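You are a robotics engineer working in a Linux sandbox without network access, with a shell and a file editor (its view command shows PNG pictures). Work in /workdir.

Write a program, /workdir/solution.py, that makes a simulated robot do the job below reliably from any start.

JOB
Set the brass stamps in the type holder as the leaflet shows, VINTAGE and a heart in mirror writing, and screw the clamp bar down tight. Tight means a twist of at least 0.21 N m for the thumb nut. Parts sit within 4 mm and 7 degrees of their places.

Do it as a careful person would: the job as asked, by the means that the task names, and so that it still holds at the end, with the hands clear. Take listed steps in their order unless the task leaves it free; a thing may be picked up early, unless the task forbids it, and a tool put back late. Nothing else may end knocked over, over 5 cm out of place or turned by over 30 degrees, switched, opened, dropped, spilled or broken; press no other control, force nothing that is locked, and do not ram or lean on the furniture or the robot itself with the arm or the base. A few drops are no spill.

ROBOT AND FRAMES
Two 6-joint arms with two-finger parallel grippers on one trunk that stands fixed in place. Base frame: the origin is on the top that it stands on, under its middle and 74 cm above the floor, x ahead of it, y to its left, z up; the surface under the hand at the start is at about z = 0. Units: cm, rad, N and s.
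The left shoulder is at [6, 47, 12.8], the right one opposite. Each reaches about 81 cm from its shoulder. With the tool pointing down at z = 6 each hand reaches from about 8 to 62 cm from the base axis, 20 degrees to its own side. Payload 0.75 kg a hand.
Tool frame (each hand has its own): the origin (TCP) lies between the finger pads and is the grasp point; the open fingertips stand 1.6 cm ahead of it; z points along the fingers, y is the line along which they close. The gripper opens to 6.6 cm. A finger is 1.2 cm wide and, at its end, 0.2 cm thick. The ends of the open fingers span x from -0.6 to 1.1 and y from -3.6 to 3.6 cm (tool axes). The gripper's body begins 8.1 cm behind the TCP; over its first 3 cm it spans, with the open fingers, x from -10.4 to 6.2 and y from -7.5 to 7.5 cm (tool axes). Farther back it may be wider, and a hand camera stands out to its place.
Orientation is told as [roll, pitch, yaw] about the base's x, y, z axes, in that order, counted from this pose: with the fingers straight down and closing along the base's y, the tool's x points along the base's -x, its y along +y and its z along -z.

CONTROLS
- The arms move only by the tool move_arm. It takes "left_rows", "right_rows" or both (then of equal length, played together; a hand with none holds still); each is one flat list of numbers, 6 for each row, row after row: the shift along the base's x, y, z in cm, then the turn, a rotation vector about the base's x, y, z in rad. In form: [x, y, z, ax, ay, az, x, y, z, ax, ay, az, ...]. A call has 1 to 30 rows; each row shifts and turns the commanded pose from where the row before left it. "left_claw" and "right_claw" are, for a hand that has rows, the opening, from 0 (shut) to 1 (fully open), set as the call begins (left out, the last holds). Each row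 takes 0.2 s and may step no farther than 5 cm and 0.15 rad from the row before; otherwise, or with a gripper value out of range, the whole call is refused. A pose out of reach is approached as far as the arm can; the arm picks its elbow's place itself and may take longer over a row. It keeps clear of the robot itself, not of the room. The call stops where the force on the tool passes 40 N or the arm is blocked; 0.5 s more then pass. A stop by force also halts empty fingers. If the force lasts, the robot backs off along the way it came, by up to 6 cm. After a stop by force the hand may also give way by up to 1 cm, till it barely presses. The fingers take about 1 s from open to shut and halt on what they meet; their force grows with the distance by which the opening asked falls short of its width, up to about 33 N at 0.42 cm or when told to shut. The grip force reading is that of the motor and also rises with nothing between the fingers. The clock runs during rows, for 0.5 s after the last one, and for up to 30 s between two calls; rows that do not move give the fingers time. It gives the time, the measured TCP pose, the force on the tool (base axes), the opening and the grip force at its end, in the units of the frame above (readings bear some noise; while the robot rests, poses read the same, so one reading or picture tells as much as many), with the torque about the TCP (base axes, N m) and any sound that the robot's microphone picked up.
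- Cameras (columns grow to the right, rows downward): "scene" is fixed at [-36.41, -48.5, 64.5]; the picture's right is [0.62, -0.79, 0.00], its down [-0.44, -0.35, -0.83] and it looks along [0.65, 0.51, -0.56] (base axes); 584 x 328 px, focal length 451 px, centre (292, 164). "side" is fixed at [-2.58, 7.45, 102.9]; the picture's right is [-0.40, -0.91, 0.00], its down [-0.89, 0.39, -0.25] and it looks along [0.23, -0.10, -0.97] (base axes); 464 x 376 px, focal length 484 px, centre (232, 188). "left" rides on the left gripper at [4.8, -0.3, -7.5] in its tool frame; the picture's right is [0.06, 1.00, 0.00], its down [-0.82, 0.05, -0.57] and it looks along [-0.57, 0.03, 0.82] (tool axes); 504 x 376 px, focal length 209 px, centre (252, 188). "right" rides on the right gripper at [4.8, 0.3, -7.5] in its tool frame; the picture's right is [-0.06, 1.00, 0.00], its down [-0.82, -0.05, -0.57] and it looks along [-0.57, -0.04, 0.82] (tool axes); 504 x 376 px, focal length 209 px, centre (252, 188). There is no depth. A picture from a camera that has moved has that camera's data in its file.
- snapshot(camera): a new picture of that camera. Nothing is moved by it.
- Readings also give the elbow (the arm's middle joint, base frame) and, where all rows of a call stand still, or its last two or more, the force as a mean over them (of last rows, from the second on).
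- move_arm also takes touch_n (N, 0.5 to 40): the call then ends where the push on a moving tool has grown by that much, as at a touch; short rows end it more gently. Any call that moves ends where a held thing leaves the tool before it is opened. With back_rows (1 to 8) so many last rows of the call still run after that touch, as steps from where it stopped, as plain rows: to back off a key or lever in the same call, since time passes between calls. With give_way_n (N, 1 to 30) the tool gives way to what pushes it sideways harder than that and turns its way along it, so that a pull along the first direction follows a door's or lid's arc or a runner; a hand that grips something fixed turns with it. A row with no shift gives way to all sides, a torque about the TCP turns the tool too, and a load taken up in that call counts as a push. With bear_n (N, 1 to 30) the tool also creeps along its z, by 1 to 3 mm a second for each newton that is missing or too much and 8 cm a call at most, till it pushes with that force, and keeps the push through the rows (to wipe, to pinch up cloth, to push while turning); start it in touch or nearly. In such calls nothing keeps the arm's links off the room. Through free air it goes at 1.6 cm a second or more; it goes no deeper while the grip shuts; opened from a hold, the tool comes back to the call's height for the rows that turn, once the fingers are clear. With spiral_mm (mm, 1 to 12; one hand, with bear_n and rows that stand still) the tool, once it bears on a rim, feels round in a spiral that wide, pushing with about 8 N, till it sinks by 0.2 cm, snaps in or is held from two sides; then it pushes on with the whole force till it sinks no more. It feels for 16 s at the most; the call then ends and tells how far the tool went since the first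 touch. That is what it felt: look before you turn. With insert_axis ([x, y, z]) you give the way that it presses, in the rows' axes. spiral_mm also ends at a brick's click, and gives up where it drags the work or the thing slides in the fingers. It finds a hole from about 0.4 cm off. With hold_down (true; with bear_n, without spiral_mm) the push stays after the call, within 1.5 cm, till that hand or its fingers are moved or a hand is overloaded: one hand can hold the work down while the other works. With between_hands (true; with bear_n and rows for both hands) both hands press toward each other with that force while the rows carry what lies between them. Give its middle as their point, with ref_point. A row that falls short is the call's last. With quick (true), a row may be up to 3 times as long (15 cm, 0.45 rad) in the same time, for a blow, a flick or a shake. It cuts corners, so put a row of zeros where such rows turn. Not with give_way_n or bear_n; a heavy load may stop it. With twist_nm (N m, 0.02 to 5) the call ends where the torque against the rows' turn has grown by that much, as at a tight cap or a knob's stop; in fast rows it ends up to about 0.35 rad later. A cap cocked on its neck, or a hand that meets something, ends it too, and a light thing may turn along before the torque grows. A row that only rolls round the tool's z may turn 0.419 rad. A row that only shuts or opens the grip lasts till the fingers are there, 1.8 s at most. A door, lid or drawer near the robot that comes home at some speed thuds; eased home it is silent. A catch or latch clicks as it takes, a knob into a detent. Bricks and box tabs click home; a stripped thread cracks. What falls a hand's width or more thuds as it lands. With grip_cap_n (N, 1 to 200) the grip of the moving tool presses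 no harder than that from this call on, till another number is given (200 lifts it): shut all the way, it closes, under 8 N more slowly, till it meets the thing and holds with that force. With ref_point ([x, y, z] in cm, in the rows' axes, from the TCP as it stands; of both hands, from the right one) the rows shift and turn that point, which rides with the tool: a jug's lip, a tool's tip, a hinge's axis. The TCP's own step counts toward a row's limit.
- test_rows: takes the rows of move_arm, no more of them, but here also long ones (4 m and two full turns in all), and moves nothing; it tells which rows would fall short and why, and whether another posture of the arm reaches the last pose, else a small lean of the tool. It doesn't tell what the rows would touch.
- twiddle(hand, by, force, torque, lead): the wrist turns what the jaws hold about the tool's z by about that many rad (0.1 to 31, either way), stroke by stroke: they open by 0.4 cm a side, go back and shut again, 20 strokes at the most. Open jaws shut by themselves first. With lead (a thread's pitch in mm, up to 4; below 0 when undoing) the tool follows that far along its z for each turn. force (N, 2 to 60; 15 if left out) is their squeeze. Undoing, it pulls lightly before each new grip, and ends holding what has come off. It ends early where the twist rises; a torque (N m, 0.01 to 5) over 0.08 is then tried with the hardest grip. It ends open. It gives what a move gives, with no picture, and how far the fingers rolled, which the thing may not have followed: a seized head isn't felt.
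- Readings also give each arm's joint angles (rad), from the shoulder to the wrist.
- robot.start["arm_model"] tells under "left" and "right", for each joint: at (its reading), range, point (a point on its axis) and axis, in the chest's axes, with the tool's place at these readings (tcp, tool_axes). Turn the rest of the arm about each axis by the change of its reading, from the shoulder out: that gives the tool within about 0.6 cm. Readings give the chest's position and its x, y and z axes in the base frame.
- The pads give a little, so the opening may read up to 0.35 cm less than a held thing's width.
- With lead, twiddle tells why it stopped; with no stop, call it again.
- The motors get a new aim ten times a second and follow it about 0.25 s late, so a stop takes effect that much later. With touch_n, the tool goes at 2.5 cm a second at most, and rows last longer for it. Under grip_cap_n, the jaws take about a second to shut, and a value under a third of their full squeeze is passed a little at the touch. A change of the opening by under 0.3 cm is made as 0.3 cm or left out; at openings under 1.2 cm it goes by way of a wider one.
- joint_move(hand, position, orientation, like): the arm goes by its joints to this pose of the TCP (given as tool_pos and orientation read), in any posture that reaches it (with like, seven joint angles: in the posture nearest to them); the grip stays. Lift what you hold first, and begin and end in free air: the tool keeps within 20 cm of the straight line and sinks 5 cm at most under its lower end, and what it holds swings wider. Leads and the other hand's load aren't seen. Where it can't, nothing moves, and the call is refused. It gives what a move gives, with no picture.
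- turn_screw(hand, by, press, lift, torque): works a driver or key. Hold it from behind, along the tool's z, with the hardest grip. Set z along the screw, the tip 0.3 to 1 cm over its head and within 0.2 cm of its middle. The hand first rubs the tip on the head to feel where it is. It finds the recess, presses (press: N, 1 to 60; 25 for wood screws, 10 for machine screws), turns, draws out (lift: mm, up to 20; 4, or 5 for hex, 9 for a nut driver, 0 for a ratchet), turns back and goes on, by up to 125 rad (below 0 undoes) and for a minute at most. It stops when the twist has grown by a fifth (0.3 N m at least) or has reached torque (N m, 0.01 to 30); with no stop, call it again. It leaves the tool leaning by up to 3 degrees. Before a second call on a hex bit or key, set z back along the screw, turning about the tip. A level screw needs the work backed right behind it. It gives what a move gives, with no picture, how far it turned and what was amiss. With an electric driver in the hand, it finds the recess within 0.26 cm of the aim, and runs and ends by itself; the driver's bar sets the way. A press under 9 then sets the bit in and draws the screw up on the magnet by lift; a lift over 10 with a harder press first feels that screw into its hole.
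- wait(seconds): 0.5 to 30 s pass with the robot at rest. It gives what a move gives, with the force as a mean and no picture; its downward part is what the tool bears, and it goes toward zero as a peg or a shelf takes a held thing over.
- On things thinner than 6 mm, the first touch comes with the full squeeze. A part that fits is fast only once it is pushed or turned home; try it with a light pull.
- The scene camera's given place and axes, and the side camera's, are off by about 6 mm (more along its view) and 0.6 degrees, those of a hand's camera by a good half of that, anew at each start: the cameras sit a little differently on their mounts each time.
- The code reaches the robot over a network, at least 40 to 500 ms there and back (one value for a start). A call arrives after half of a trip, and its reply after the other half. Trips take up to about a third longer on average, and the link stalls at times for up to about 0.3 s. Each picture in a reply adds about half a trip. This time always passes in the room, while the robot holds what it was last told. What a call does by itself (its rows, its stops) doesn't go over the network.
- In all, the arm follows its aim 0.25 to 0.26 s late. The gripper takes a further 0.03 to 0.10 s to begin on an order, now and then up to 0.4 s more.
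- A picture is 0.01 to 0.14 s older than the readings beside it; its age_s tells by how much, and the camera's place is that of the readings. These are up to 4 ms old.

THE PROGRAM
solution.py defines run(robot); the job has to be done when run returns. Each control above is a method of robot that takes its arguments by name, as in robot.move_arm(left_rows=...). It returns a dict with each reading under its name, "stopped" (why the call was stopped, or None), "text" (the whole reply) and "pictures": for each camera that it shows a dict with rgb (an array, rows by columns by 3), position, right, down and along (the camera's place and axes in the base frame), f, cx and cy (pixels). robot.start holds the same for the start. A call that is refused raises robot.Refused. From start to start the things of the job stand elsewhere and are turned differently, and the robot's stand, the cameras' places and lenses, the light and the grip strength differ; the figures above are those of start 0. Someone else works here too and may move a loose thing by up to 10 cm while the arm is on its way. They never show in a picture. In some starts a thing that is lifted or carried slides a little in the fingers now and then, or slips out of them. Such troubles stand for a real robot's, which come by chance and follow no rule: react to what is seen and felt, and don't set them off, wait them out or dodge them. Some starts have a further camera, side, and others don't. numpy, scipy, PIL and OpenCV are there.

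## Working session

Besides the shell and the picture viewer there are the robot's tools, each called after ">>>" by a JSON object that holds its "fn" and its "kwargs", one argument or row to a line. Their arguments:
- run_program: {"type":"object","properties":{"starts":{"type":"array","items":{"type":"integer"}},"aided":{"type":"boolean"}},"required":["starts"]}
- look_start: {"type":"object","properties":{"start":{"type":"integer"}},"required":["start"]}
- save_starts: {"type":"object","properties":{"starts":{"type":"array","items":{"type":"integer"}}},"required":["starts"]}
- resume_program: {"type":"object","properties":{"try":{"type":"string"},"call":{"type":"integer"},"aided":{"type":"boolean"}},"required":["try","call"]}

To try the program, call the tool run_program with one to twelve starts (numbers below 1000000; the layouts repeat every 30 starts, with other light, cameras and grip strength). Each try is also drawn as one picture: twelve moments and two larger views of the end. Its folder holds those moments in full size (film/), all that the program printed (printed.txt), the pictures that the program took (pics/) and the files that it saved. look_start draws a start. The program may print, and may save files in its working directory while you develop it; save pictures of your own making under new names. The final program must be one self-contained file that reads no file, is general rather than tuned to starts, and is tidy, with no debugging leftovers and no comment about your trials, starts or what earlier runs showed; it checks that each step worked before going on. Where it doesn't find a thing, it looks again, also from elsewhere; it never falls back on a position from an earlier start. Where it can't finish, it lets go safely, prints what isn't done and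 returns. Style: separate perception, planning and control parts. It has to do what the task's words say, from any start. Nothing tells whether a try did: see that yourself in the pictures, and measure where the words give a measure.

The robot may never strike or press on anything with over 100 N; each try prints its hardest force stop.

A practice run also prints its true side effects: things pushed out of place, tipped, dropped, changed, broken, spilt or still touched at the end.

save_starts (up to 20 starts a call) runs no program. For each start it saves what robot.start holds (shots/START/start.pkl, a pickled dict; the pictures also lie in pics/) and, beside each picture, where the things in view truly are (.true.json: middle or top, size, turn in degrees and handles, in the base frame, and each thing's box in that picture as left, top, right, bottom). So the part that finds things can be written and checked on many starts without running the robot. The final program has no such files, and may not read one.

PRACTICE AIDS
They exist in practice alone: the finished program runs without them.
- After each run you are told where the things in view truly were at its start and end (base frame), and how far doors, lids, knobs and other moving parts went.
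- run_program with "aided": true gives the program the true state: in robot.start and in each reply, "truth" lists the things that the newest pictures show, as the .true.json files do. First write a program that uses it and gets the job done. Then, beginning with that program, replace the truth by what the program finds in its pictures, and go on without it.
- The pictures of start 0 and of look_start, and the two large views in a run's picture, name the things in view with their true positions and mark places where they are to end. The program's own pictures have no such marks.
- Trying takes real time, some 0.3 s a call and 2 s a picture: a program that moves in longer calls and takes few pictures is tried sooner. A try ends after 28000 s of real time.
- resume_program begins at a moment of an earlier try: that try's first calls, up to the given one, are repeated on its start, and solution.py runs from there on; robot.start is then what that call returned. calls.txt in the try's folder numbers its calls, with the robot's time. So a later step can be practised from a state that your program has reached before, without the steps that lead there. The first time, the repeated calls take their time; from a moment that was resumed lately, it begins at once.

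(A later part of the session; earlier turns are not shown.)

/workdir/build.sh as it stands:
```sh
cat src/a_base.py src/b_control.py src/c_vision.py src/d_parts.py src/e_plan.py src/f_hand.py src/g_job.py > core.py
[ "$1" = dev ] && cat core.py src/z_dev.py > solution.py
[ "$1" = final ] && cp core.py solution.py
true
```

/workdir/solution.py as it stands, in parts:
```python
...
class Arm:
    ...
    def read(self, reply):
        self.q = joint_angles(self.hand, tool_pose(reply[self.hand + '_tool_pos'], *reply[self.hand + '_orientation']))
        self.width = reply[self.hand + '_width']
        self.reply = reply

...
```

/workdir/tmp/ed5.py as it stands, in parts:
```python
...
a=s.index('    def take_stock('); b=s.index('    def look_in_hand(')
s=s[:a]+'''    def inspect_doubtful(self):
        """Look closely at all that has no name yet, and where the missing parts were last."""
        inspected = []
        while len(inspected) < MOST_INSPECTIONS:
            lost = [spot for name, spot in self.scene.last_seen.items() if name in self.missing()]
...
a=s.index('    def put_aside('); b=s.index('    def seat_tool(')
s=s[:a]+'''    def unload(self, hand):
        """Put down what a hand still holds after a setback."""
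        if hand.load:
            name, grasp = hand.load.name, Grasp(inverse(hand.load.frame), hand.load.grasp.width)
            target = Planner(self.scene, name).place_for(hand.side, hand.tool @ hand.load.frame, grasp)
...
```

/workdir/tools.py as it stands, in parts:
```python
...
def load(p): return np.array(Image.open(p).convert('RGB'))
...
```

```bash
cd /workdir && grep -n "" runs/022_start222/trace.txt | tail -32 | cut -c1-420; cat tmp/calls.py; ./py tmp/calls.py runs/022_start222 535 592
```

```text
126: 418       confirm nut True [-0.11 -0.04  0.16] 0.84
127: 420       confirm nut True [-0.07  0.    0.  ] 0.82
128: 424    held [ 0.08 -0.    1.34] want [0.  0.  1.3] w 2.92 f 20.9
129: 426       in hand True fit [-0.15  0.12  1.98] sup 0.76  
130: 429       in hand True fit [-0.07  0.04  0.82] sup 0.78  
131: 434    lined [-0.02  0.02 -0.04]
132: 437    stroke 5.4 Tz 0.09 w 2.92 [-5.5   0.03  4.87] F [-1.6, 0.4, -1.2]
133: 437    release [-5.53 -0.03  3.45] yaw -120 tilt 0 F [-1.6, 0.4, -1.2]
134: 440       confirm nut True [-0.01 -0.01 -0.16] 0.85
135: 440    check nut [-5.49 -0.01  3.47] yaw -9 tilt 0 | true [-5.42  0.03] z 3.48 yaw 91 tilt 0
136: 457    stroke 10.7 Tz 0.05 w 2.92 [-5.54 -0.13  4.43] F [-0.7, 3.3, 5.2]
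137: 464    stroke 16.1 Tz 0.08 w 2.84 [-5.52 -0.01  4.44] F [-0.9, 1.2, 7.1]
138: 472    stroke 21.5 Tz 0.04 w 2.84 [-5.44  0.05  4.34] F [-0.5, 1.9, 5.9]
139: 482    stroke 24.0 Tz 0.1 w 2.92 [-5.48  0.01  4.27] F [-1.7, -0.7, 6.5]
140: 506    gently 26.9 0.035 idle 0.08 [0.05 0.06 0.01 0.07 0.07 0.1  0.11 0.09 0.11 0.08 0.08 0.07 0.05 0.1  0.08 0.07 0.08 0.1  0.11 0.08 0.05 0.07 0.09 0.08 0.1  0.11 0.07] [-5.48 -0.01  4.19]
141: 541    gently 30.0 0.117 idle 0.08 [0.09 0.06 0.05 0.07 0.06 0.07 0.08 0.08 0.07 0.06 0.12 0.08 0.1  0.04 0.09 0.08 0.05 0.08 0.1  0.07 0.09 0.11 0.07 0.19 0.23 0.17 0.17 0.16 0.16] [-5.89 -0.06  4.15]
142: 556    gently 30.4 0.207 idle 0.08 [0.22 0.27 0.28 0.26 0.24 0.31 0.31 0.09 0.07 0.08] [-5.18 -0.14  4.22]
143: 573    gently 30.9 0.220 idle 0.08 [0.14 0.29 0.25 0.27 0.32 0.27 0.31 0.12 0.17 0.16] [-5.29 -0.17  4.15]
144: 588    gently 31.4 0.233 idle 0.08 [0.19 0.18 0.25 0.29 0.35 0.29 0.3  0.25 0.09 0.1 ] [-5.31 -0.07  4.13]
145: 605       confirm bar True [ 0.   -0.06  0.  ] 0.67
146: 605       confirm nut True [-0.01  0.02  0.03] 0.77
147: 605    review V [14.01  0.01  2.6 ] yaw 0 tilt 0 | true [13.95  0.02] z 2.58 yaw 0 tilt 0
148: 605    review I [12.41  0.01  2.63] yaw -1 tilt 0 | true [12.34  0.08] z 2.58 yaw -180 tilt 0
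149: 605    review N [10.88 -0.03  2.67] yaw -0 tilt 0 | true [10.84  0.04] z 2.58 yaw 0 tilt 0
150: 605    review T [9.11 0.02 2.64] yaw 1 tilt 0 | true [9.03 0.09] z 2.58 yaw 0 tilt 0
151: 605    review A [ 7.16 -0.02  2.64] yaw -0 tilt 0 | true [7.13 0.02] z 2.58 yaw 0 tilt 0
152: 605    review G [ 4.91 -0.03  2.65] yaw -2 tilt 0 | true [4.92 0.03] z 2.58 yaw 0 tilt 0
153: 605    review E [2.99 0.03 2.63] yaw -0 tilt 0 | true [3.01 0.06] z 2.58 yaw 0 tilt 0
154: 605    review heart [ 0.92 -0.04  2.58] yaw -0 tilt 0 | true [ 0.91 -0.02] z 2.58 yaw 0 tilt 0
155: 605    review bar [-3.97  0.03  1.89] yaw 0 tilt 0 | true [-4.02  0.05] z 1.88 yaw 0 tilt 0
156: 605    review nut [-5.52 -0.01  2.96] yaw 2 tilt 0 | true [-5.52  0.02] z 2.98 yaw 135 tilt 0
157: 607 !!!! Done: the line is set and the clamp is tight.
import sys; sys.path.insert(0,'/workdir')
import pickle, numpy as np
np.set_printoptions(precision=2,suppress=True,linewidth=200)
st,log,_=pickle.load(open(sys.argv[1]+'/log.pkl','rb'))
for i in range(int(sys.argv[2]),int(sys.argv[3])+1):
    n,k,e,_=log[i-1]
    if n!='move_arm': print(i,n); continue
    h='left' if 'left_rows' in k else 'right'; R=np.reshape(k[h+'_rows'],(-1,6))
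    print(i,h[0],len(R),R.sum(0),'' if h+'_claw' not in k else 'claw %.1f'%(k[h+'_claw']*6.6),'->',np.array(e[h+'_tool_pos']),np.array(e[h+'_orientation']),'F',e[h+'_wrist_force'],'w',e[h+'_width'],e['stopped'] or '')
535 l 3 [ 0.    0.    0.    0.   -0.   -0.12]  -> [22.29 14.65  5.26] [ 0.01  0.   -1.13] F [-0.6, -3.8, -2.8] w 2.92 
536 l 3 [ 0.    0.    0.    0.   -0.   -0.12]  -> [22.29 14.65  5.26] [ 0.01  0.   -1.25] F [0.9, -4.0, -1.2] w 2.92 
537 l 3 [ 0.    0.    0.    0.   -0.   -0.03]  -> [22.29 14.66  5.26] [ 0.01  0.   -1.28] F [1.5, -4.5, -0.9] w 2.92 
538 l 3 [ 0.    0.    0.    0.   -0.   -0.03]  -> [22.28 14.69  5.26] [ 0.01  0.01 -1.31] F [0.5, -2.9, -0.6] w 2.92 
539 l 3 [ 0.    0.    0.    0.   -0.   -0.03]  -> [22.3  14.73  5.28] [ 0.01  0.01 -1.34] F [0.2, -1.9, -0.3] w 2.92 
540 l 3 [ 0.    0.    0.    0.   -0.   -0.03]  -> [22.3  14.77  5.26] [ 0.01  0.01 -1.38] F [0.7, -3.3, 0.5] w 2.92 
541 l 3 [ 0.    0.    0.    0.   -0.   -0.12]  -> [22.31 14.92  5.26] [ 0.01  0.02 -1.51] F [1.3, -1.8, -0.2] w 2.84 
542 l 2 [0. 0. 0. 0. 0. 0.] claw 4.0 -> [22.3  14.95  5.26] [ 0.01  0.02 -1.51] F [0.5, -1.2, -1.6] w 4.04 
543 l 27 [-0.13 -0.74 -0.23 -0.09  0.03  3.13]  -> [22.38 14.15  5.37] [-0.03  0.    1.61] F [0.5, 1.1, 0.0] w 4.04 
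544 l 3 [-0.    0.79  0.17  0.    0.01  0.01]  -> [22.18 14.77  5.16] [-0.02 -0.01  1.62] F [2.2, -4.6, -1.0] w 4.04 
545 l 3 [ 0.1  -0.63 -0.17  0.   -0.   -0.01]  -> [22.29 14.53  5.34] [-0.02 -0.01  1.62] F [-1.7, 3.7, 0.6] w 4.04 
546 l 2 [0. 0. 0. 0. 0. 0.] claw 0.0 -> [22.32 14.51  5.33] [-0.02 -0.01  1.62] F [-1.9, 3.3, -0.1] w 2.84 
547 l 3 [ 0.    0.    0.    0.   -0.   -0.12]  -> [22.32 14.55  5.33] [-0.02 -0.01  1.51] F [-1.2, 3.5, -0.2] w 2.84 
548 l 3 [ 0.    0.    0.    0.   -0.   -0.03]  -> [22.32 14.54  5.32] [-0.01 -0.01  1.47] F [-0.8, 2.9, -0.2] w 2.84 
549 l 3 [ 0.    0.    0.    0.   -0.   -0.03]  -> [22.33 14.51  5.32] [-0.01 -0.01  1.45] F [-2.3, 3.1, -0.1] w 2.84 
550 l 3 [ 0.    0.    0.    0.   -0.   -0.03]  -> [22.3  14.44  5.31] [-0.01 -0.01  1.41] F [-0.8, 1.0, 2.7] w 2.84 
551 l 3 [ 0.    0.    0.    0.   -0.   -0.03]  -> [22.29 14.4   5.31] [-0.01 -0.01  1.38] F [-2.1, 1.5, 0.1] w 2.86 
552 l 3 [ 0.    0.    0.    0.   -0.   -0.03]  -> [22.29 14.38  5.32] [-0.01 -0.01  1.34] F [-1.2, 1.1, 0.0] w 2.88 
553 l 3 [ 0.    0.    0.    0.   -0.   -0.03]  -> [22.28 14.34  5.32] [-0.01 -0.01  1.31] F [-1.2, 1.1, -0.5] w 2.88 
554 l 3 [ 0.    0.    0.    0.   -0.   -0.03]  -> [22.24 14.29  5.32] [-0.01 -0.01  1.26] F [-1.3, 0.7, 0.3] w 2.86 
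555 l 3 [ 0.    0.    0.    0.   -0.   -0.03]  -> [22.2  14.25  5.32] [-0.02 -0.01  1.23] F [-0.9, 1.0, 0.0] w 2.84 
556 l 3 [ 0.    0.    0.    0.   -0.   -0.03]  -> [22.16 14.21  5.33] [-0.01 -0.01  1.19] F [-1.7, 0.0, -0.1] w 2.8 
557 l 2 [0. 0. 0. 0. 0. 0.] claw 4.0 -> [22.25 14.27  5.34] [-0.02 -0.01  1.18] F [-1.3, 0.9, 0.6] w 4.0 
558 l 6 [ 0.05  0.47  0.16 -0.02  0.    0.44]  -> [22.35 14.59  5.23] [-0.02 -0.01  1.62] F [1.2, -3.6, -1.7] w 4.0 
559 l 3 [-0.01 -0.63  0.17 -0.01 -0.   -0.02]  -> [22.32 14.37  5.4 ] [-0.02 -0.    1.61] F [-0.4, 2.4, -0.8] w 4.0 
560 l 3 [-0.2   0.62 -0.52  0.02  0.    0.  ]  -> [22.28 14.63  5.17] [-0.02 -0.01  1.61] F [1.2, -2.3, -0.2] w 4.0 
561 l 3 [ 0.23 -0.53  0.46 -0.01 -0.01  0.  ]  -> [22.35 14.47  5.41] [-0.02 -0.01  1.61] F [-1.3, 1.8, -0.5] w 4.0 
562 l 3 [-0.12  0.65 -0.79  0.02  0.01  0.01]  -> [22.31 14.55  5.27] [-0.02 -0.01  1.62] F [-0.2, 0.7, 2.1] w 4.0 
563 l 2 [0. 0. 0. 0. 0. 0.] claw 0.0 -> [22.33 14.55  5.26] [-0.02 -0.01  1.62] F [-0.7, -0.9, 2.7] w 2.88 
564 l 3 [ 0.    0.    0.    0.    0.   -0.12]  -> [22.32 14.52  5.26] [-0.02 -0.01  1.51] F [-0.3, -0.5, 2.1] w 2.84 
565 l 3 [ 0.    0.    0.    0.    0.   -0.12]  -> [22.33 14.54  5.24] [-0.01 -0.01  1.4 ] F [-2.0, -1.0, 2.6] w 2.84 
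566 l 3 [ 0.    0.    0.    0.    0.   -0.03]  -> [22.32 14.5   5.24] [-0.01 -0.01  1.37] F [-1.6, -1.2, 4.3] w 2.86 
567 l 3 [ 0.    0.    0.    0.    0.   -0.03]  -> [22.29 14.44  5.27] [-0.01 -0.01  1.32] F [0.6, -1.2, 1.9] w 2.88 
568 l 3 [ 0.    0.    0.    0.    0.   -0.03]  -> [22.28 14.44  5.27] [-0.01 -0.01  1.3 ] F [-0.8, -1.6, 1.5] w 2.88 
569 l 3 [ 0.    0.    0.    0.    0.   -0.03]  -> [22.26 14.41  5.26] [-0.01 -0.01  1.26] F [-0.6, -3.5, -0.4] w 2.88 
570 l 3 [ 0.    0.    0.    0.    0.   -0.03]  -> [22.25 14.41  5.27] [-0.01 -0.01  1.23] F [-0.2, -3.3, 0.2] w 2.9 
571 l 3 [ 0.    0.    0.    0.    0.   -0.03]  -> [22.22 14.39  5.24] [-0.01 -0.01  1.19] F [-1.0, -3.3, -0.1] w 2.88 
572 l 3 [ 0.    0.    0.    0.    0.   -0.03]  -> [22.18 14.35  5.24] [-0.01 -0.01  1.15] F [-0.6, -3.8, -0.9] w 2.84 
573 l 3 [ 0.    0.    0.    0.    0.   -0.03]  -> [22.14 14.33  5.26] [-0.01 -0.01  1.11] F [0.2, -4.4, 3.7] w 2.84 
574 l 2 [0. 0. 0. 0. 0. 0.] claw 4.0 -> [22.21 14.5   5.21] [-0.01 -0.02  1.1 ] F [-0.2, -1.1, 0.5] w 4.02 
575 l 6 [ 0.15 -0.29  0.85 -0.03 -0.    0.52]  -> [22.43 14.59  5.29] [-0.02 -0.01  1.62] F [1.7, -2.2, -1.7] w 4.02 
576 l 3 [-0.42 -0.07 -0.67  0.02  0.01 -0.02]  -> [22.2  14.54  5.25] [-0.02 -0.01  1.61] F [-0.1, 1.6, 0.4] w 4.02 
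577 l 3 [ 0.45  0.08  0.34 -0.01 -0.    0.  ]  -> [22.31 14.54  5.24] [-0.02 -0.01  1.61] F [0.1, 0.2, 0.0] w 4.02 
578 l 2 [0. 0. 0. 0. 0. 0.] claw 0.0 -> [22.35 14.57  5.24] [-0.02 -0.01  1.61] F [-1.6, 2.4, 0.4] w 2.88 
579 l 3 [ 0.    0.    0.    0.   -0.   -0.12]  -> [22.34 14.56  5.24] [-0.02 -0.01  1.5 ] F [-0.3, 0.4, 1.0] w 2.84 
580 l 3 [ 0.    0.    0.    0.   -0.   -0.03]  -> [22.34 14.52  5.24] [-0.02 -0.01  1.47] F [-1.4, -0.5, 1.2] w 2.84 
581 l 3 [ 0.    0.    0.    0.   -0.   -0.03]  -> [22.34 14.55  5.24] [-0.02 -0.01  1.45] F [-1.3, 1.1, -1.0] w 2.84 
582 l 3 [ 0.    0.    0.    0.   -0.   -0.03]  -> [22.35 14.53  5.24] [-0.01 -0.01  1.4 ] F [-2.0, -0.1, 1.1] w 2.84 
583 l 3 [ 0.    0.    0.    0.   -0.   -0.03]  -> [22.35 14.54  5.24] [-0.01 -0.01  1.38] F [-1.1, 1.0, -0.6] w 2.84 
584 l 3 [ 0.    0.    0.    0.   -0.   -0.03]  -> [22.34 14.52  5.25] [-0.01 -0.01  1.33] F [-1.9, 1.6, 0.3] w 2.88 
585 l 3 [ 0.    0.    0.    0.   -0.   -0.03]  -> [22.31 14.47  5.27] [-0.01 -0.01  1.3 ] F [-2.3, 1.2, 3.1] w 2.88 
586 l 3 [ 0.    0.    0.    0.   -0.   -0.03]  -> [22.29 14.42  5.27] [-0.01 -0.01  1.26] F [-0.9, -0.7, 0.2] w 2.88 
587 l 3 [ 0.    0.    0.    0.   -0.   -0.03]  -> [22.27 14.38  5.24] [-0.01 -0.01  1.22] F [-1.4, -1.6, 2.0] w 2.86 
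588 l 3 [ 0.    0.    0.    0.   -0.   -0.03]  -> [22.24 14.34  5.24] [-0.01 -0.01  1.19] F [-1.1, -1.9, 3.3] w 2.84 
589 l 2 [0. 0. 0. 0. 0. 0.] claw 3.9 -> [22.31 14.4   5.24] [-0.02 -0.01  1.18] F [0.1, 1.2, 1.5] w 3.94 
590 l 4 [-0.12 -0.21  5.6  -0.02 -0.01  0.  ]  -> [22.26 14.68 10.13] [-0.02 -0.01  1.18] F [-0.6, 0.8, -2.8] w 3.94 
591 l 9 [ -5.14 -17.69  -0.85   0.03  -0.    -0.85] claw 6.6 -> [17.61 -3.08  9.75] [ 0.   -0.02  0.34] F [-0.9, 5.6, -0.7] w 6.6 
592 snapshot
```

```bash
cd /workdir && cat > tmp/g1.py <<'E'
import sys,glob,pickle,numpy as np
out={}
for f in sorted(glob.glob('runs/*/log.pkl')):
    try:
        d=pickle.load(open(f,'rb'))
    except Exception as e: continue
    log=d[1]
    fs=[]
    for x in log:
        try:
            n,k,e=x[:3]
        except Exception: continue
        if n!='move_arm' or not isinstance(e,dict): continue
        for h in('left','right'):
            if h+'_rows' in k and 2.7<e[h+'_width']<3.0 and e[h+'_grasp_force']>8: fs.append(e[h+'_grasp_force'])
    if fs: out[f.split('/')[1].split('start')[1]]=np.median(fs)
print(sorted((round(v,1),k) for k,v in out.items()))
E
./py tmp/g1.py
```

```text
[(np.float64(20.0), '221'), (np.float64(20.0), '34'), (np.float64(21.1), '222'), (np.float64(22.0), '225'), (np.float64(23.0), '146'), (np.float64(23.0), '187'), (np.float64(23.0), '99'), (np.float64(23.1), '136'), (np.float64(24.0), '35'), (np.float64(24.9), '83'), (np.float64(25.0), '117'), (np.float64(25.0), '64'), (np.float64(26.0), '92'), (np.float64(27.0), '134'), (np.float64(27.0), '193'), (np.float64(27.0), '75'), (np.float64(27.9), '72'), (np.float64(28.0), '68'), (np.float64(28.9), '218'), (np.float64(29.0), '103'), (np.float64(29.0), '130'), (np.float64(29.0), '148'), (np.float64(29.1), '223'), (np.float64(29.1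), '32'), (np.float64(30.0), '182'), (np.float64(30.0), '195'), (np.float64(30.0), '80'), (np.float64(30.1), '142'), (np.float64(30.1), '192'), (np.float64(31.0), '119'), (np.float64(31.0), '185'), (np.float64(32.9), '186'), (np.float64(32.9), '65'), (np.float64(33.0), '111'), (np.float64(33.0), '123'), (np.float64(33.0), '137'), (np.float64(33.0), '144'), (np.float64(33.0), '145'), (np.float64(33.0), '180'), (np.float64(33.0), '184'), (np.float64(33.0), '188'), (np.float64(33.0), '189'), (np.float64(33.0), '19'), (np.float64(33.0), '191'), (np.float64(33.0), '214'), (np.float64(33.0), '215'), (np.float64(33.0), '219'), (np.float64(33.0), '229'), (np.float64(33.0), '31'), (np.float64(33.0), '38'), (np.float64(33.0), '71'), (np.float64(33.0), '90'), (np.float64(33.0), '96'), (np.float64(33.0), '97'), (np.float64(33.1), '138'), (np.float64(33.1), '151')]
```

```bash
cd /workdir && sh build.sh final && grep -n "^import\|^from\|open(" solution.py; python -c "import ast,sys; ast.parse(open('solution.py').read())"; cat src/x_nut.py; cat src/z_dev.py; cat src/f_hand.py
```

```text
6:import collections
7:import copy
8:import itertools
9:import math
11:import cv2
12:import numpy as np
1005:    def is_open(self, name):
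1135:            if score > (least if self.is_open(name) else 0.95) and apart and self.bears(name, frame):
1176:                for name in HALF if self.is_open(name) and (name == 'bar') == blue and (close or name == 'nut')]
np.set_printoptions(precision=2,suppress=True,linewidth=200)
def run(robot):
    h='left'; a=Arm(robot,h); a.command=CMD; home=forward(h,a.q)
    def say(tag,r=None):
        t={t['name']:t for t in robot.snapshot(camera=h)['truth']}; e=a.reply
        cq=joint_angles(h,a.command)
        print(tag,r or '','q6 %.3f lag %.3f'%(a.q[5],cq[5]-a.q[5]),(forward(h,a.q)[:3,3]-home[:3,3])*10,'F',e[h+'_wrist_force'],'Tz',e[h+'_torque'][2],'w',a.width,'nut',t['thumb nut']['centre'],t['thumb nut']['yaw'],'holder',t['type holder']['centre'][:2],t['type holder']['yaw'],[l for l in e['text'].split(chr(10)) if 'sound' in l or 'hear' in l])
    def roll(q6,drop,step,**kw):
        q=joint_angles(h,shifted(home,-drop*Z)); q[5]=q6; n=math.ceil(abs(q6-a.q[5])/step); q0=a.q.copy()
        return a.follow([q0+(q-q0)*k/n for k in range(1,n+1)],free=False,**kw)
    drop=0; tight=False
    for k in range(9):
        d=(2.6-a.q[5])/6.28*.125; drop=min(drop+d,.55)
        if k<4: roll(2.6,drop+.05,.13)
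        else:
            while a.q[5]<2.6 and not tight:
                a.send([np.r_[0,0,-.003,a.command[:3,2]*.14]]+[np.zeros(6)]); tight=a.reply[h+'_torque'][2]>.18
        say('stroke')
        if tight: break
        a.grip(3.9); roll(-2.8,drop,.13); a.grip(0)
    if a.q[5]>2: a.grip(3.9); roll(-1,drop,.13); a.grip(0); say('regrip')
    for k in range(12):
        r=a.send([np.r_[0,0,0,a.command[:3,2]*.05]]+[np.zeros(6)]*3); say('step',r)


_run = run
def run(robot):
    import sys, traceback; sys.path.insert(0, '/workdir')
    from devlog import Logged
    robot = Logged(robot)
    out = open('trace.txt', 'w')
    try:
        import devtrace
        devtrace.install(globals(), robot, out)
        _run(robot)
    except Exception:
        print(traceback.format_exc()[-900:])
    finally:
        robot.dump(); out.close()
# ----------------------------------------------------------------------------------------------
# Control: an arm guided by its camera
# ----------------------------------------------------------------------------------------------

class Hand:
    """An arm with its camera and its load, moved to true poses in the scene."""

    def __init__(self, robot, side, scene):
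        self.robot, self.side, self.scene = robot, side, scene
        self.arm, self.load, self.shut = Arm(robot, side), None, False
        self.home = tool_pose((26, 46 * SIDE[side], 20))

    @property
    def offsets(self):
        return self.scene.registration.offsets(self.side)

    @property
    def q(self):
        return self.arm.q + self.offsets

    @property
    def tool(self):
        return forward(self.side, self.q)

    def follow(self, path, **options):
        stopped = self.arm.follow([q - self.offsets for q in path], **options)
        if stopped:
            raise Trouble(f'the {self.side} arm was stopped: {stopped}')

    def move(self, tool, **options):
        """Go straight to a pose."""
        self.follow(joint_path(self.side, self.q, joint_angles(self.side, tool)), **options)

    def travel(self, tool, opening=None):
        """Go to a raised pose, round whatever is in the way."""
        if self.scene.leaflet is None:
            return self.move(tool, opening=opening)
        self.follow(route(self.side, self.q, joint_angles(self.side, tool), max(opening or 0, self.arm.width),
                          obstacles(self.scene), self.load and self.load.corners()), opening=opening)

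    def go_home(self):
        self.travel(self.home)

    def settle(self, tool, tolerance):
        """Go to a pose nearby, and correct until the tool is there; the height may be less exact."""
        for _ in range(6):
            miss = difference(self.tool, tool)
            if np.linalg.norm(miss[:3] * (1, 1, 0.5)) < tolerance and np.linalg.norm(miss[3:]) < 0.02:
                break
            self.move(tool)

    def grip(self, opening):
        self.arm.grip(opening)
        self.shut = opening == 0

    def release(self, gap):
        """Open the fingers by this much and back off."""
        self.grip(self.arm.width + gap)
        self.load = None
        back = joint_angles(self.side, backed_off(self.tool, 2.5))
        self.follow([back] + joint_path(self.side, back, joint_angles(self.side, hovering(self.tool))))

    def lift(self):
        """Go straight up to the height for travel."""
        self.move(shifted(self.tool, max(1.0, TRAVEL_HEIGHT - self.tool[2, 3]) * Z), free=False)

    def withdraw(self):
        """Get clear of the work after a setback, keeping only a load that is still held."""
        if self.load:
            self.grip(0)
            if abs(self.arm.width - self.load.grasp.width) > 0.6:
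                self.load = None
        if self.tool[2, 3] > TRAVEL_HEIGHT - 1:
            return
        if self.load:
            self.lift()
        else:
            self.release(1.2 if self.shut else 0.0)

    def picture(self):
        return View(self.robot.snapshot(camera=self.side)['pictures'][self.side], self.side, self.arm.q, self.arm.width)

    def look(self):
        """A picture of the room, placed by the arm's readings. It also tells how the load sits."""
        view, registration = self.picture(), self.scene.registration
        view.mask_fingers(registration.mounts[self.side])
        view.rgb *= self.scene.gains.get(self.side, 1)
        if self.load:
            self.load.in_sight = self.load.follow(view)
            view.blank(view.free, self.load.corners(0.15), 2)
        registration.place(view)
        return view
```

>>> {"fn": "run_program", "kwargs": {
  "starts": [230,231,233,237]
}}

```text
start 230: the program ran to its end; ended at 1239 s after 633 calls; force stops 0; side effects: none; picture: runs/023_start230/film.png
truly, at the start (base frame, cm): type holder middle [31.0, 0.5, 2.6], turned -90.0 degrees; letter v stamp middle [38.3, 0.8, 2.3], turned 34.0 degrees; letter i stamp middle [45.7, -37.1, 0.6], turned 177.0 degrees; letter n stamp middle [26.8, -22.7, 2.3], turned 72.0 degrees; letter t stamp middle [45.0, -22.9, 2.3], turned 61.0 degrees; letter a stamp middle [33.2, -35.9, 1.1], turned -66.0 degrees; letter g stamp middle [37.6, -15.8, 2.3], turned 60.0 degrees; letter e stamp middle [21.8, -11.1, 2.3], turned -151.0 degrees; heart stamp middle [42.8, -5.8, 2.3], turned 174.0 degrees; blue clamp bar middle [46.2, 28.4, 1.5], turned -56.0 degrees; thumb nut middle [20.8, -1.1, 1.7], turned -73.0 degrees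; type board middle [34.0, -3.0, 0.6], turned -90.0 degrees; letter h stamp middle [42.5, 9.0, 2.3], turned -90.0 degrees; letter l stamp middle [42.5, -14.5, 2.3], turned -94.0 degrees; leaflet middle [58.5, -3.0, 13.3], turned -90.0 degrees
truly, at the end (base frame, cm): type holder middle [31.0, 0.4, 2.6], turned -90.0 degrees; letter v stamp middle [31.0, -13.6, 3.7], turned -90.0 degrees; letter i stamp middle [31.0, -12.0, 3.7], turned -90.0 degrees; letter n stamp middle [31.0, -10.5, 3.7], turned -90.0 degrees; letter t stamp middle [31.0, -8.7, 3.7], turned -90.0 degrees; letter a stamp middle [31.0, -6.8, 3.7], turned -90.0 degrees; letter g stamp middle [31.0, -4.5, 3.7], turned -90.0 degrees; letter e stamp middle [31.1, -2.6, 3.7], turned -90.0 degrees; heart stamp middle [31.0, -0.6, 3.7], turned -90.0 degrees; blue clamp bar middle [31.0, 4.5, 3.0], turned -89.0 degrees; thumb nut middle [31.0, 5.9, 4.1], turned -151.0 degrees; letter l stamp middle [42.5, -14.5, 2.3], turned -94.0 degrees; letter h stamp middle [42.5, 9.0, 2.3], turned -90.0 degrees
Setback: not found: I
Done: the line is set and the clamp is tight.

start 231: the program ran to its end; ended at 988 s after 503 calls; force stops 0; side effects: none; picture: runs/023_start231/film.png
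truly, at the start (base frame, cm): type holder middle [30.5, 6.6, 2.6], turned -89.0 degrees; letter v stamp middle [37.7, -17.6, 2.3], turned 91.0 degrees; letter i stamp middle [24.8, -20.0, 2.3], turned 107.0 degrees; letter n stamp middle [41.7, -20.3, 2.3], turned 53.0 degrees; letter t stamp middle [46.4, -7.8, 2.3], turned -176.0 degrees; letter a stamp middle [24.9, -11.2, 2.3], turned 108.0 degrees; letter g stamp middle [42.0, -2.3, 2.3], turned 35.0 degrees; letter e stamp middle [24.5, -2.8, 2.3], turned -64.0 degrees; heart stamp middle [37.6, -6.9, 2.3], turned 13.0 degrees; blue clamp bar middle [32.7, 30.5, 1.6], turned -68.0 degrees; thumb nut middle [47.7, 32.8, 1.5], turned 90.0 degrees; letter h stamp middle [41.9, 15.2, 2.3], turned -89.0 degrees; type board middle [33.6, 3.1, 0.6], turned -89.0 degrees; letter l stamp middle [42.2, -8.3, 2.3], turned -94.0 degrees; leaflet middle [58.5, 2.0, 13.3], turned -90.0 degrees
truly, at the end (base frame, cm): type holder middle [30.5, 6.7, 2.6], turned -89.0 degrees; letter v stamp middle [30.7, -7.3, 3.7], turned -89.0 degrees; letter i stamp middle [30.6, -5.7, 3.7], turned -89.0 degrees; letter n stamp middle [30.6, -4.1, 3.7], turned -89.0 degrees; letter t stamp middle [30.6, -2.4, 3.7], turned -89.0 degrees; letter a stamp middle [30.5, -0.4, 3.7], turned -89.0 degrees; letter g stamp middle [30.5, 1.8, 3.7], turned -89.0 degrees; letter e stamp middle [30.5, 3.7, 3.7], turned -89.0 degrees; heart stamp middle [30.5, 5.7, 3.7], turned -89.0 degrees; blue clamp bar middle [30.4, 10.8, 3.0], turned -90.0 degrees; thumb nut middle [30.4, 12.2, 4.1], turned -41.0 degrees; letter h stamp middle [41.9, 15.3, 2.3], turned -89.0 degrees; letter l stamp middle [42.2, -8.2, 2.3], turned -94.0 degrees
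Done: the line is set and the clamp is tight.

start 233: the program ran to its end; ended at 1259 s after 704 calls; force stops 0; side effects: none; picture: runs/023_start233/film.png
truly, at the start (base frame, cm): type holder middle [20.1, -3.2, 2.6], turned 114.0 degrees; letter v stamp middle [35.3, -0.5, 2.3], turned 86.0 degrees; letter i stamp middle [32.2, -27.7, 2.3], turned -15.0 degrees; letter n stamp middle [15.1, -30.4, 2.3], turned 157.0 degrees; letter t stamp middle [32.7, 6.9, 2.3], turned -123.0 degrees; letter a stamp middle [27.7, -41.6, 1.1], turned 12.0 degrees; letter g stamp middle [41.2, -23.8, 2.3], turned 102.0 degrees; letter e stamp middle [19.0, -22.2, 2.3], turned 146.0 degrees; heart stamp middle [34.3, -10.6, 2.3], turned -174.0 degrees; blue clamp bar middle [33.6, 17.8, 1.6], turned -151.0 degrees; thumb nut middle [23.0, 21.4, 1.7], turned 69.0 degrees; letter h stamp middle [37.5, 4.0, 2.3], turned -90.0 degrees; type board middle [29.0, -8.0, 0.6], turned -90.0 degrees; leaflet middle [54.2, -9.6, 13.3], turned -92.0 degrees; letter l stamp middle [37.5, -19.5, 2.3], turned -94.0 degrees
truly, at the end (base frame, cm): type holder middle [20.2, -3.3, 2.6], turned 113.0 degrees; letter v stamp middle [14.7, 9.6, 3.7], turned 113.0 degrees; letter i stamp middle [15.3, 8.1, 3.7], turned -67.0 degrees; letter n stamp middle [15.9, 6.7, 3.7], turned 113.0 degrees; letter t stamp middle [16.6, 5.1, 3.7], turned 113.0 degrees; letter a stamp middle [17.3, 3.3, 3.7], turned 113.0 degrees; letter g stamp middle [18.3, 1.3, 3.7], turned 113.0 degrees; letter e stamp middle [19.0, -0.5, 3.7], turned 113.0 degrees; heart stamp middle [19.8, -2.4, 3.7], turned 113.0 degrees; blue clamp bar middle [21.8, -7.0, 3.0], turned 113.0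 degrees; thumb nut middle [22.3, -8.3, 4.1], turned -76.0 degrees; letter l stamp middle [37.5, -19.5, 2.3], turned -94.0 degrees; leaflet middle [39.9, 79.0, 13.3], turned -90.0 degrees; type board middle [29.0, -8.0, 0.6], turned -90.0 degrees
Setback: the bar does not go down over the stud
Setback: something lies where bar was to be put down
Setback: the left arm was stopped: out of reach
Done: the line is set and the clamp is tight.

start 237: the program ran to its end; ended at 1127 s after 589 calls; force stops 0; side effects: none; picture: runs/023_start237/film.png
truly, at the start (base frame, cm): type holder middle [17.0, -15.3, 2.6], turned 88.0 degrees; letter v stamp middle [36.3, 3.6, 2.3], turned -176.0 degrees; letter i stamp middle [28.3, -18.5, 2.3], turned -157.0 degrees; letter n stamp middle [38.0, -21.1, 2.3], turned -136.0 degrees; letter t stamp middle [40.6, -4.7, 2.3], turned 47.0 degrees; letter a stamp middle [16.6, 4.4, 2.3], turned 69.0 degrees; letter g stamp middle [33.1, -15.7, 2.3], turned -47.0 degrees; letter e stamp middle [26.9, -25.2, 2.3], turned -84.0 degrees; heart stamp middle [32.5, 22.8, 2.3], turned -64.0 degrees; blue clamp bar middle [34.5, 29.8, 1.6], turned -133.0 degrees; thumb nut middle [28.7, 8.0, 1.7], turned -147.0 degrees; letter h stamp middle [37.5, 14.0, 2.3], turned -90.0 degrees; letter l stamp middle [37.5, -9.5, 2.3], turned -94.0 degrees; type board middle [29.0, 2.0, 0.6], turned -90.0 degrees; leaflet middle [54.0, 0.5, 13.3], turned -89.0 degrees
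truly, at the end (base frame, cm): type holder middle [17.0, -15.3, 2.6], turned 88.0 degrees; letter v stamp middle [17.5, -1.3, 3.7], turned 88.0 degrees; letter i stamp middle [17.6, -2.9, 3.7], turned -92.0 degrees; letter n stamp middle [17.5, -4.5, 3.7], turned -92.0 degrees; letter t stamp middle [17.4, -6.2, 3.7], turned 88.0 degrees; letter a stamp middle [17.3, -8.1, 3.7], turned 88.0 degrees; letter g stamp middle [17.3, -10.4, 3.7], turned 88.0 degrees; letter e stamp middle [17.2, -12.3, 3.7], turned 88.0 degrees; heart stamp middle [17.1, -14.3, 3.7], turned 88.0 degrees; blue clamp bar middle [16.9, -19.4, 3.0], turned 87.0 degrees; thumb nut middle [16.8, -20.8, 4.1], turned 114.0 degrees; letter h stamp middle [37.5, 14.0, 2.3], turned -90.0 degrees; letter l stamp middle [37.5, -9.5, 2.3], turned -94.0 degrees
Setback: the board, the holder or the leaflet was not found
Setback: nut is not where it was
Done: the line is set and the clamp is tight.
```

View /workdir/runs/023_start233/film.png

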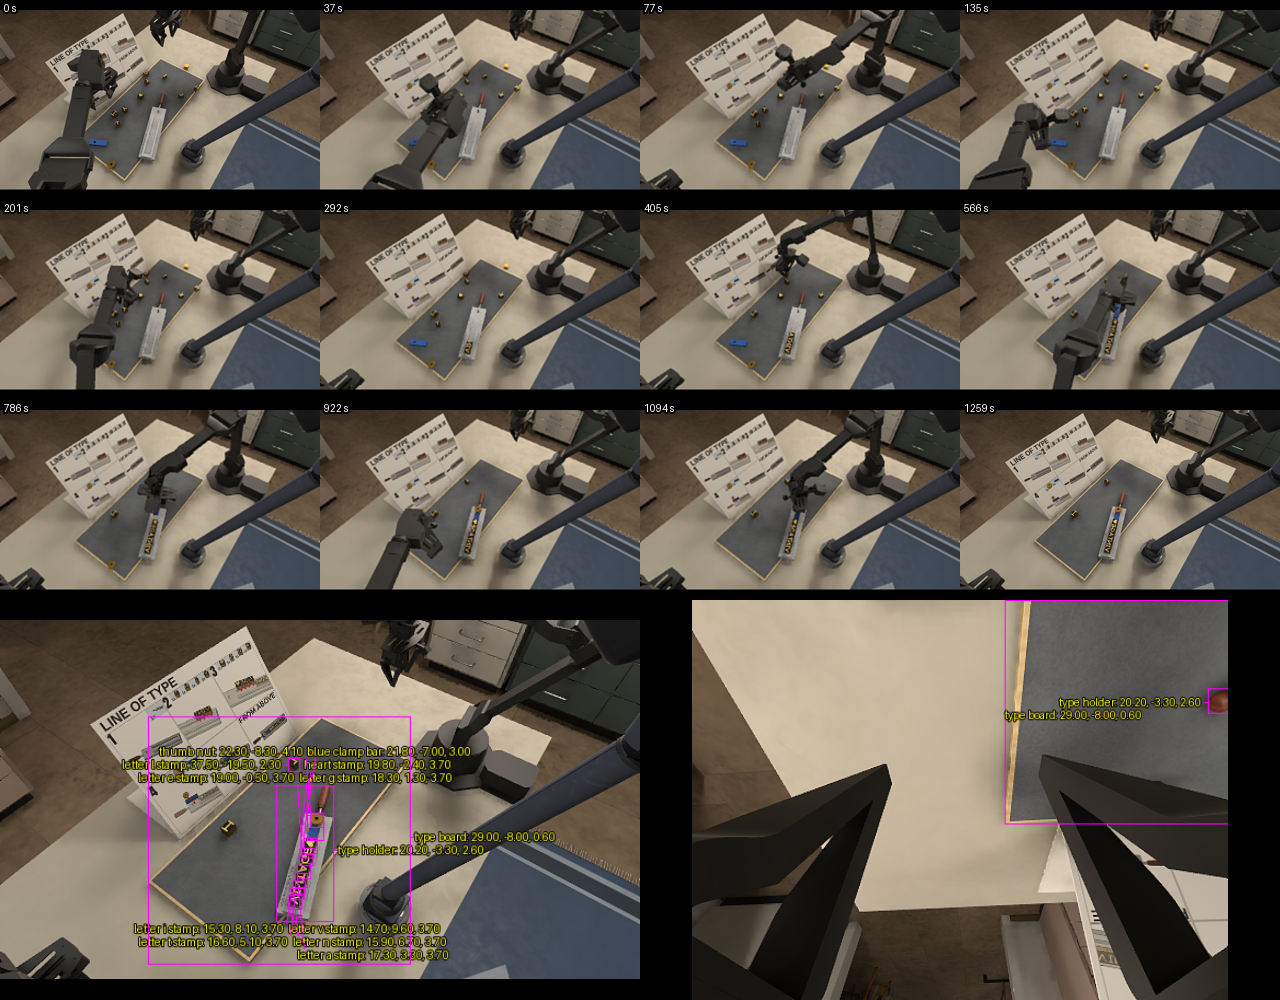

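```bash
cd /workdir && cp solution.py tmp/final_v1.py && sh build.sh dev && ls runs/023_start233 && grep -n "out of reach" runs/023_start233/calls.txt | head; head -5 runs/023_start233/calls.txt
```

```text
calls.txt
film
film.png
pics
printed.txt
solution.py
1 3.7 s move_arm
2 6.8 s move_arm
3 8.7 s move_arm
4 9.8 s move_arm
5 10.0 s snapshot
```

>>> {"fn": "run_program", "kwargs": {
  "starts": [233,237],
  "aided": true
}}

```text
start 233: the program ran to its end; ended at 897 s after 503 calls; force stops 0; side effects: none; picture: runs/024_start233/film.png
truly, at the start (base frame, cm): type holder middle [20.1, -3.2, 2.6], turned 114.0 degrees; letter v stamp middle [35.3, -0.5, 2.3], turned 86.0 degrees; letter i stamp middle [32.2, -27.7, 2.3], turned -15.0 degrees; letter n stamp middle [15.1, -30.4, 2.3], turned 157.0 degrees; letter t stamp middle [32.7, 6.9, 2.3], turned -123.0 degrees; letter a stamp middle [27.7, -41.6, 1.1], turned 12.0 degrees; letter g stamp middle [41.2, -23.8, 2.3], turned 102.0 degrees; letter e stamp middle [19.0, -22.2, 2.3], turned 146.0 degrees; heart stamp middle [34.3, -10.6, 2.3], turned -174.0 degrees; blue clamp bar middle [33.6, 17.8, 1.6], turned -151.0 degrees; thumb nut middle [23.0, 21.4, 1.7], turned 69.0 degrees; letter h stamp middle [37.5, 4.0, 2.3], turned -90.0 degrees; type board middle [29.0, -8.0, 0.6], turned -90.0 degrees; leaflet middle [54.2, -9.6, 13.3], turned -92.0 degrees; letter l stamp middle [37.5, -19.5, 2.3], turned -94.0 degrees
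truly, at the end (base frame, cm): type holder middle [20.2, -3.2, 2.6], turned 113.0 degrees; letter v stamp middle [14.6, 9.6, 3.7], turned 113.0 degrees; letter i stamp middle [15.3, 8.1, 3.7], turned -67.0 degrees; letter n stamp middle [15.8, 6.7, 3.7], turned 113.0 degrees; letter t stamp middle [16.6, 5.1, 3.7], turned 113.0 degrees; letter a stamp middle [17.4, 3.3, 3.7], turned 113.0 degrees; letter g stamp middle [18.2, 1.3, 3.7], turned 114.0 degrees; letter e stamp middle [19.0, -0.5, 3.7], turned 114.0 degrees; heart stamp middle [19.8, -2.3, 3.7], turned 114.0 degrees; blue clamp bar middle [21.8, -7.0, 3.0], turned 113.0 degrees; thumb nut middle [22.3, -8.3, 4.1], turned -56.0 degrees; letter l stamp middle [37.5, -19.5, 2.3], turned -94.0 degrees; leaflet middle [39.9, 79.0, 13.3], turned -90.0 degrees; type board middle [29.0, -8.0, 0.6], turned -90.0 degrees
[503] Done: the line is set and the clamp is tight.

start 237: the program ran to its end; ended at 1013 s after 531 calls; force stops 0; side effects: none; picture: runs/024_start237/film.png
truly, at the start (base frame, cm): type holder middle [17.0, -15.3, 2.6], turned 88.0 degrees; letter v stamp middle [36.3, 3.6, 2.3], turned -176.0 degrees; letter i stamp middle [28.3, -18.5, 2.3], turned -157.0 degrees; letter n stamp middle [38.0, -21.1, 2.3], turned -136.0 degrees; letter t stamp middle [40.6, -4.7, 2.3], turned 47.0 degrees; letter a stamp middle [16.6, 4.4, 2.3], turned 69.0 degrees; letter g stamp middle [33.1, -15.7, 2.3], turned -47.0 degrees; letter e stamp middle [26.9, -25.2, 2.3], turned -84.0 degrees; heart stamp middle [32.5, 22.8, 2.3], turned -64.0 degrees; blue clamp bar middle [34.5, 29.8, 1.6], turned -133.0 degrees; thumb nut middle [28.7, 8.0, 1.7], turned -147.0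 degrees; letter h stamp middle [37.5, 14.0, 2.3], turned -90.0 degrees; letter l stamp middle [37.5, -9.5, 2.3], turned -94.0 degrees; type board middle [29.0, 2.0, 0.6], turned -90.0 degrees; leaflet middle [54.0, 0.5, 13.3], turned -89.0 degrees
truly, at the end (base frame, cm): type holder middle [17.0, -15.3, 2.6], turned 88.0 degrees; letter v stamp middle [17.6, -1.3, 3.7], turned 88.0 degrees; letter i stamp middle [17.6, -2.9, 3.7], turned -92.0 degrees; letter n stamp middle [17.5, -4.4, 3.7], turned -92.0 degrees; letter t stamp middle [17.4, -6.2, 3.7], turned 88.0 degrees; letter a stamp middle [17.4, -8.1, 3.7], turned 88.0 degrees; letter g stamp middle [17.3, -10.4, 3.7], turned 88.0 degrees; letter e stamp middle [17.2, -12.3, 3.7], turned 88.0 degrees; heart stamp middle [17.1, -14.5, 3.7], turned 87.0 degrees; blue clamp bar middle [16.9, -19.4, 3.0], turned 87.0 degrees; thumb nut middle [16.8, -20.8, 4.1], turned 94.0 degrees; letter h stamp middle [37.5, 14.0, 2.3], turned -90.0 degrees; letter l stamp middle [37.5, -9.5, 2.3], turned -94.0 degrees
[531] Done: the line is set and the clamp is tight.
```

```bash
cd /workdir && cat runs/023_start233/printed.txt; ls runs/023_start233/pics | grep png | wc -l; cat runs/023_start233/pics/$(ls runs/023_start233/pics | grep json | sed -n 100p); echo; cat > tmp/g2.py <<'E'
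import sys,glob,json,numpy as np
d=sys.argv[1]
calls=[l.split() for l in open(d+'/calls.txt')]
snaps=[c for c in calls if c[3]=='snapshot']
fs=sorted(f for f in glob.glob(d+'/pics/*.json') if 'true' not in f)
print(len(snaps),len(fs))
off=len(fs)-len(snaps)
for f,s in list(zip(fs[off:],snaps))[int(sys.argv[2]):int(sys.argv[3])]:
    j=json.load(open(f)); print(f.split('/')[-1],s[0],s[1],np.round(j['position'],1))
E
./py tmp/g2.py runs/023_start233 80 175
```

```text
Setback: the bar does not go down over the stud
Setback: something lies where bar was to be put down
Setback: the left arm was stopped: out of reach
Done: the line is set and the clamp is tight.
194
{"position": [26.91, 4.01, 17.42], "right": [0.4083, -0.9127, -0.0177], "down": [-0.7069, -0.3284, 0.6266], "along": [-0.5777, -0.2434, -0.7791], "f": 208.9, "cx": 252.0, "cy": 188.0, "age_s": 0.019}
190 194
296_right.json 259 437.3 [20.1 -4.  14.1]
301_right.json 264 443.1 [19.9 -3.4 18. ]
303_right.json 266 446.6 [ 22.8 -25.5  16.8]
305_right.json 268 448.5 [ 22.7 -25.8  13.9]
311_right.json 273 456.1 [20.8 -5.5 17.8]
314_right.json 276 459.1 [20.9 -5.9 14. ]
319_right.json 281 465.0 [20.6 -5.2 18.2]
321_right.json 283 469.3 [ 30.1 -10.9  17.5]
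323_right.json 285 471.2 [ 29.7 -11.3  14.4]
330_right.json 291 481.3 [18.3  1.6 17.9]
333_right.json 294 484.3 [18.7  1.1 14.5]
339_right.json 300 491.4 [18.5  2.  18.5]
342_left.json 303 500.3 [ 8.   6.1 18. ]
345_left.json 305 506.1 [21.1 14.1 17.4]
348_left.json 308 512.1 [11.5  4.4 18. ]
350_left.json 310 517.6 [26.9  4.  17.4]
355_right.json 315 531.5 [ 19.1 -15.2  17.4]
358_right.json 317 536.9 [18.2  0.4 17.6]
362_left.json 321 546.3 [29.8 15.5 17.5]
364_left.json 323 548.1 [29.9 15.2 13.9]
369_left.json 328 558.4 [20.  -2.  17.5]
374_left.json 333 564.0 [20.  -2.  14.6]
380_left.json 338 569.7 [20.  -2.1 14.8]
385_left.json 343 575.5 [20.  -2.1 14.3]
393_left.json 351 585.0 [20.  -2.  14.5]
399_left.json 357 592.1 [19.9 -2.3 14.7]
405_left.json 362 597.7 [20.2 -2.1 14.9]
417_left.json 374 613.9 [24.4 15.8 17.7]
419_left.json 376 615.7 [24.3 15.8 12.5]
424_left.json 381 622.2 [29.8  1.8 17.6]
426_left.json 383 624.3 [29.8  1.8 12.6]
431_left.json 387 628.9 [29.9  1.9 17.8]
433_left.json 389 633.4 [ 9.6 35.6 23.6]
435_left.json 391 635.7 [19.6 37.5 23.5]
437_left.json 393 638.0 [19.2 35.5 21.4]
439_left.json 395 640.2 [20.  36.  18.9]
441_left.json 397 643.2 [20.5 14.4 18.8]
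443_left.json 399 645.5 [19.6 16.  21.5]
445_left.json 401 647.8 [19.  12.1 24. ]
447_left.json 403 650.0 [10.2 15.1 23.9]
449_left.json 405 654.2 [22.  15.2 20.7]
451_left.json 407 656.7 [23.4 30.9 18.9]
454_left.json 409 663.3 [22.8 23.5 20.6]
456_left.json 411 666.0 [24.9  6.5 19.7]
459_right.json 414 673.4 [  9.4 -35.5  23.7]
461_right.json 416 675.6 [ 19.7 -37.5  23.6]
463_right.json 418 677.8 [ 19.4 -35.6  21.3]
465_right.json 420 680.0 [ 20.1 -35.8  18.8]
467_right.json 422 683.0 [ 20.6 -14.2  18.9]
469_right.json 424 685.3 [ 19.6 -16.   21.3]
471_right.json 426 687.5 [ 18.9 -11.9  24. ]
473_right.json 428 689.7 [  9.9 -14.9  23.8]
475_right.json 430 694.0 [ 22.1 -15.   20.6]
477_right.json 432 696.4 [ 23.8 -30.9  18.7]
480_right.json 434 703.0 [ 22.6 -23.1  20.6]
482_right.json 436 705.7 [24.8 -6.2 19.6]
485_left.json 439 724.6 [10.6  1.5 17.9]
487_left.json 441 731.7 [22.  13.1 17.3]
493_right.json 446 748.1 [27.6  0.8 17.3]
495_right.json 448 755.1 [10.5 -0.9 17.5]
498_right.json 451 760.2 [ 18.1 -14.9  17.4]
500_right.json 453 765.6 [19.5  0.8 17.7]
503_right.json 456 774.3 [33.8 -8.5 17.1]
505_right.json 458 776.1 [33.7 -8.5 13.2]
513_right.json 465 785.8 [ 23.7 -12.4  16.8]
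517_right.json 469 790.2 [ 23.5 -12.3  13.6]
524_right.json 476 798.6 [ 23.6 -12.3  17.3]
527_left.json 479 807.8 [20.4 25.6 17.2]
529_left.json 481 809.6 [20.1 25.7 13.4]
536_left.json 488 823.4 [ 23.1 -12.6  19.1]
544_left.json 495 831.9 [ 23.  -12.7  14.3]
558_right.json 509 870.5 [29.8 -4.3 17.7]
561_right.json 511 874.8 [ 26.7 -16.1  17.6]
563_right.json 513 879.0 [ 15.2 -13.   18.1]
565_right.json 515 883.3 [18.1 -1.4 18.2]
569_left.json 519 891.9 [10.9 28.2 24.9]
571_left.json 521 894.1 [20.9 29.7 24.8]
573_left.json 523 896.4 [20.3 28.1 22.4]
575_left.json 525 898.6 [21.  28.3 19.9]
577_left.json 527 901.8 [21.5  6.3 20.3]
579_left.json 529 904.0 [21.   8.  22.8]
581_left.json 531 906.3 [20.3  4.  25.2]
583_left.json 533 908.6 [11.2  7.2 25. ]
585_left.json 535 912.8 [23.2  7.3 21.9]
587_left.json 537 915.2 [24.6 23.  20. ]
590_left.json 539 921.9 [23.9 15.7 21.7]
592_left.json 541 924.5 [26.1 -1.7 20.8]
595_right.json 544 932.3 [ 10.6 -27.9  24.7]
597_right.json 546 934.6 [ 20.5 -29.6  24.7]
599_right.json 548 936.8 [ 20.4 -27.7  22.4]
601_right.json 550 939.0 [ 21.1 -28.1  19.9]
603_right.json 552 942.1 [21.5 -6.3 19.8]
605_right.json 554 944.3 [20.6 -8.  22.4]
607_right.json 556 946.5 [20. -4. 25.]
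609_right.json 558 948.7 [11.1 -6.9 24.9]
```

```bash
cd /workdir && cat > tmp/g3.py <<'E'
import sys,cv2,numpy as np
d=sys.argv[1]; ims=[]
for n in sys.argv[2:]:
    im=cv2.imread(f'{d}/pics/{n}.png')[70:290,132:372]
    im=cv2.resize(im,None,fx=1.7,fy=1.7,interpolation=cv2.INTER_CUBIC); cv2.putText(im,n,(5,18),0,0.6,(0,255,255),2); ims.append(im)
while len(ims)%4: ims.append(ims[0]*0)
cv2.imwrite('tmp/a.png',np.vstack([np.hstack(ims[i:i+4]) for i in range(0,len(ims),4)]))
E
./py tmp/g3.py runs/023_start233 364_left 369_left 374_left 380_left 385_left 405_left 417_left 419_left 426_left 431_left 536_left 544_left; sed -n '495,510p' runs/023_start233/calls.txt
```

```text
495 831.9 s snapshot
496 833.3 s move_arm
497 834.7 s move_arm
498 836.0 s move_arm
499 837.4 s move_arm
500 838.7 s move_arm
501 845.4 s move_arm
502 849.1 s move_arm
503 850.4 s move_arm
504 851.9 s move_arm
505 858.8 s move_arm
506 861.7 s move_arm
507 868.6 s move_arm
508 870.3 s move_arm
509 870.5 s snapshot
510 874.6 s move_arm
```

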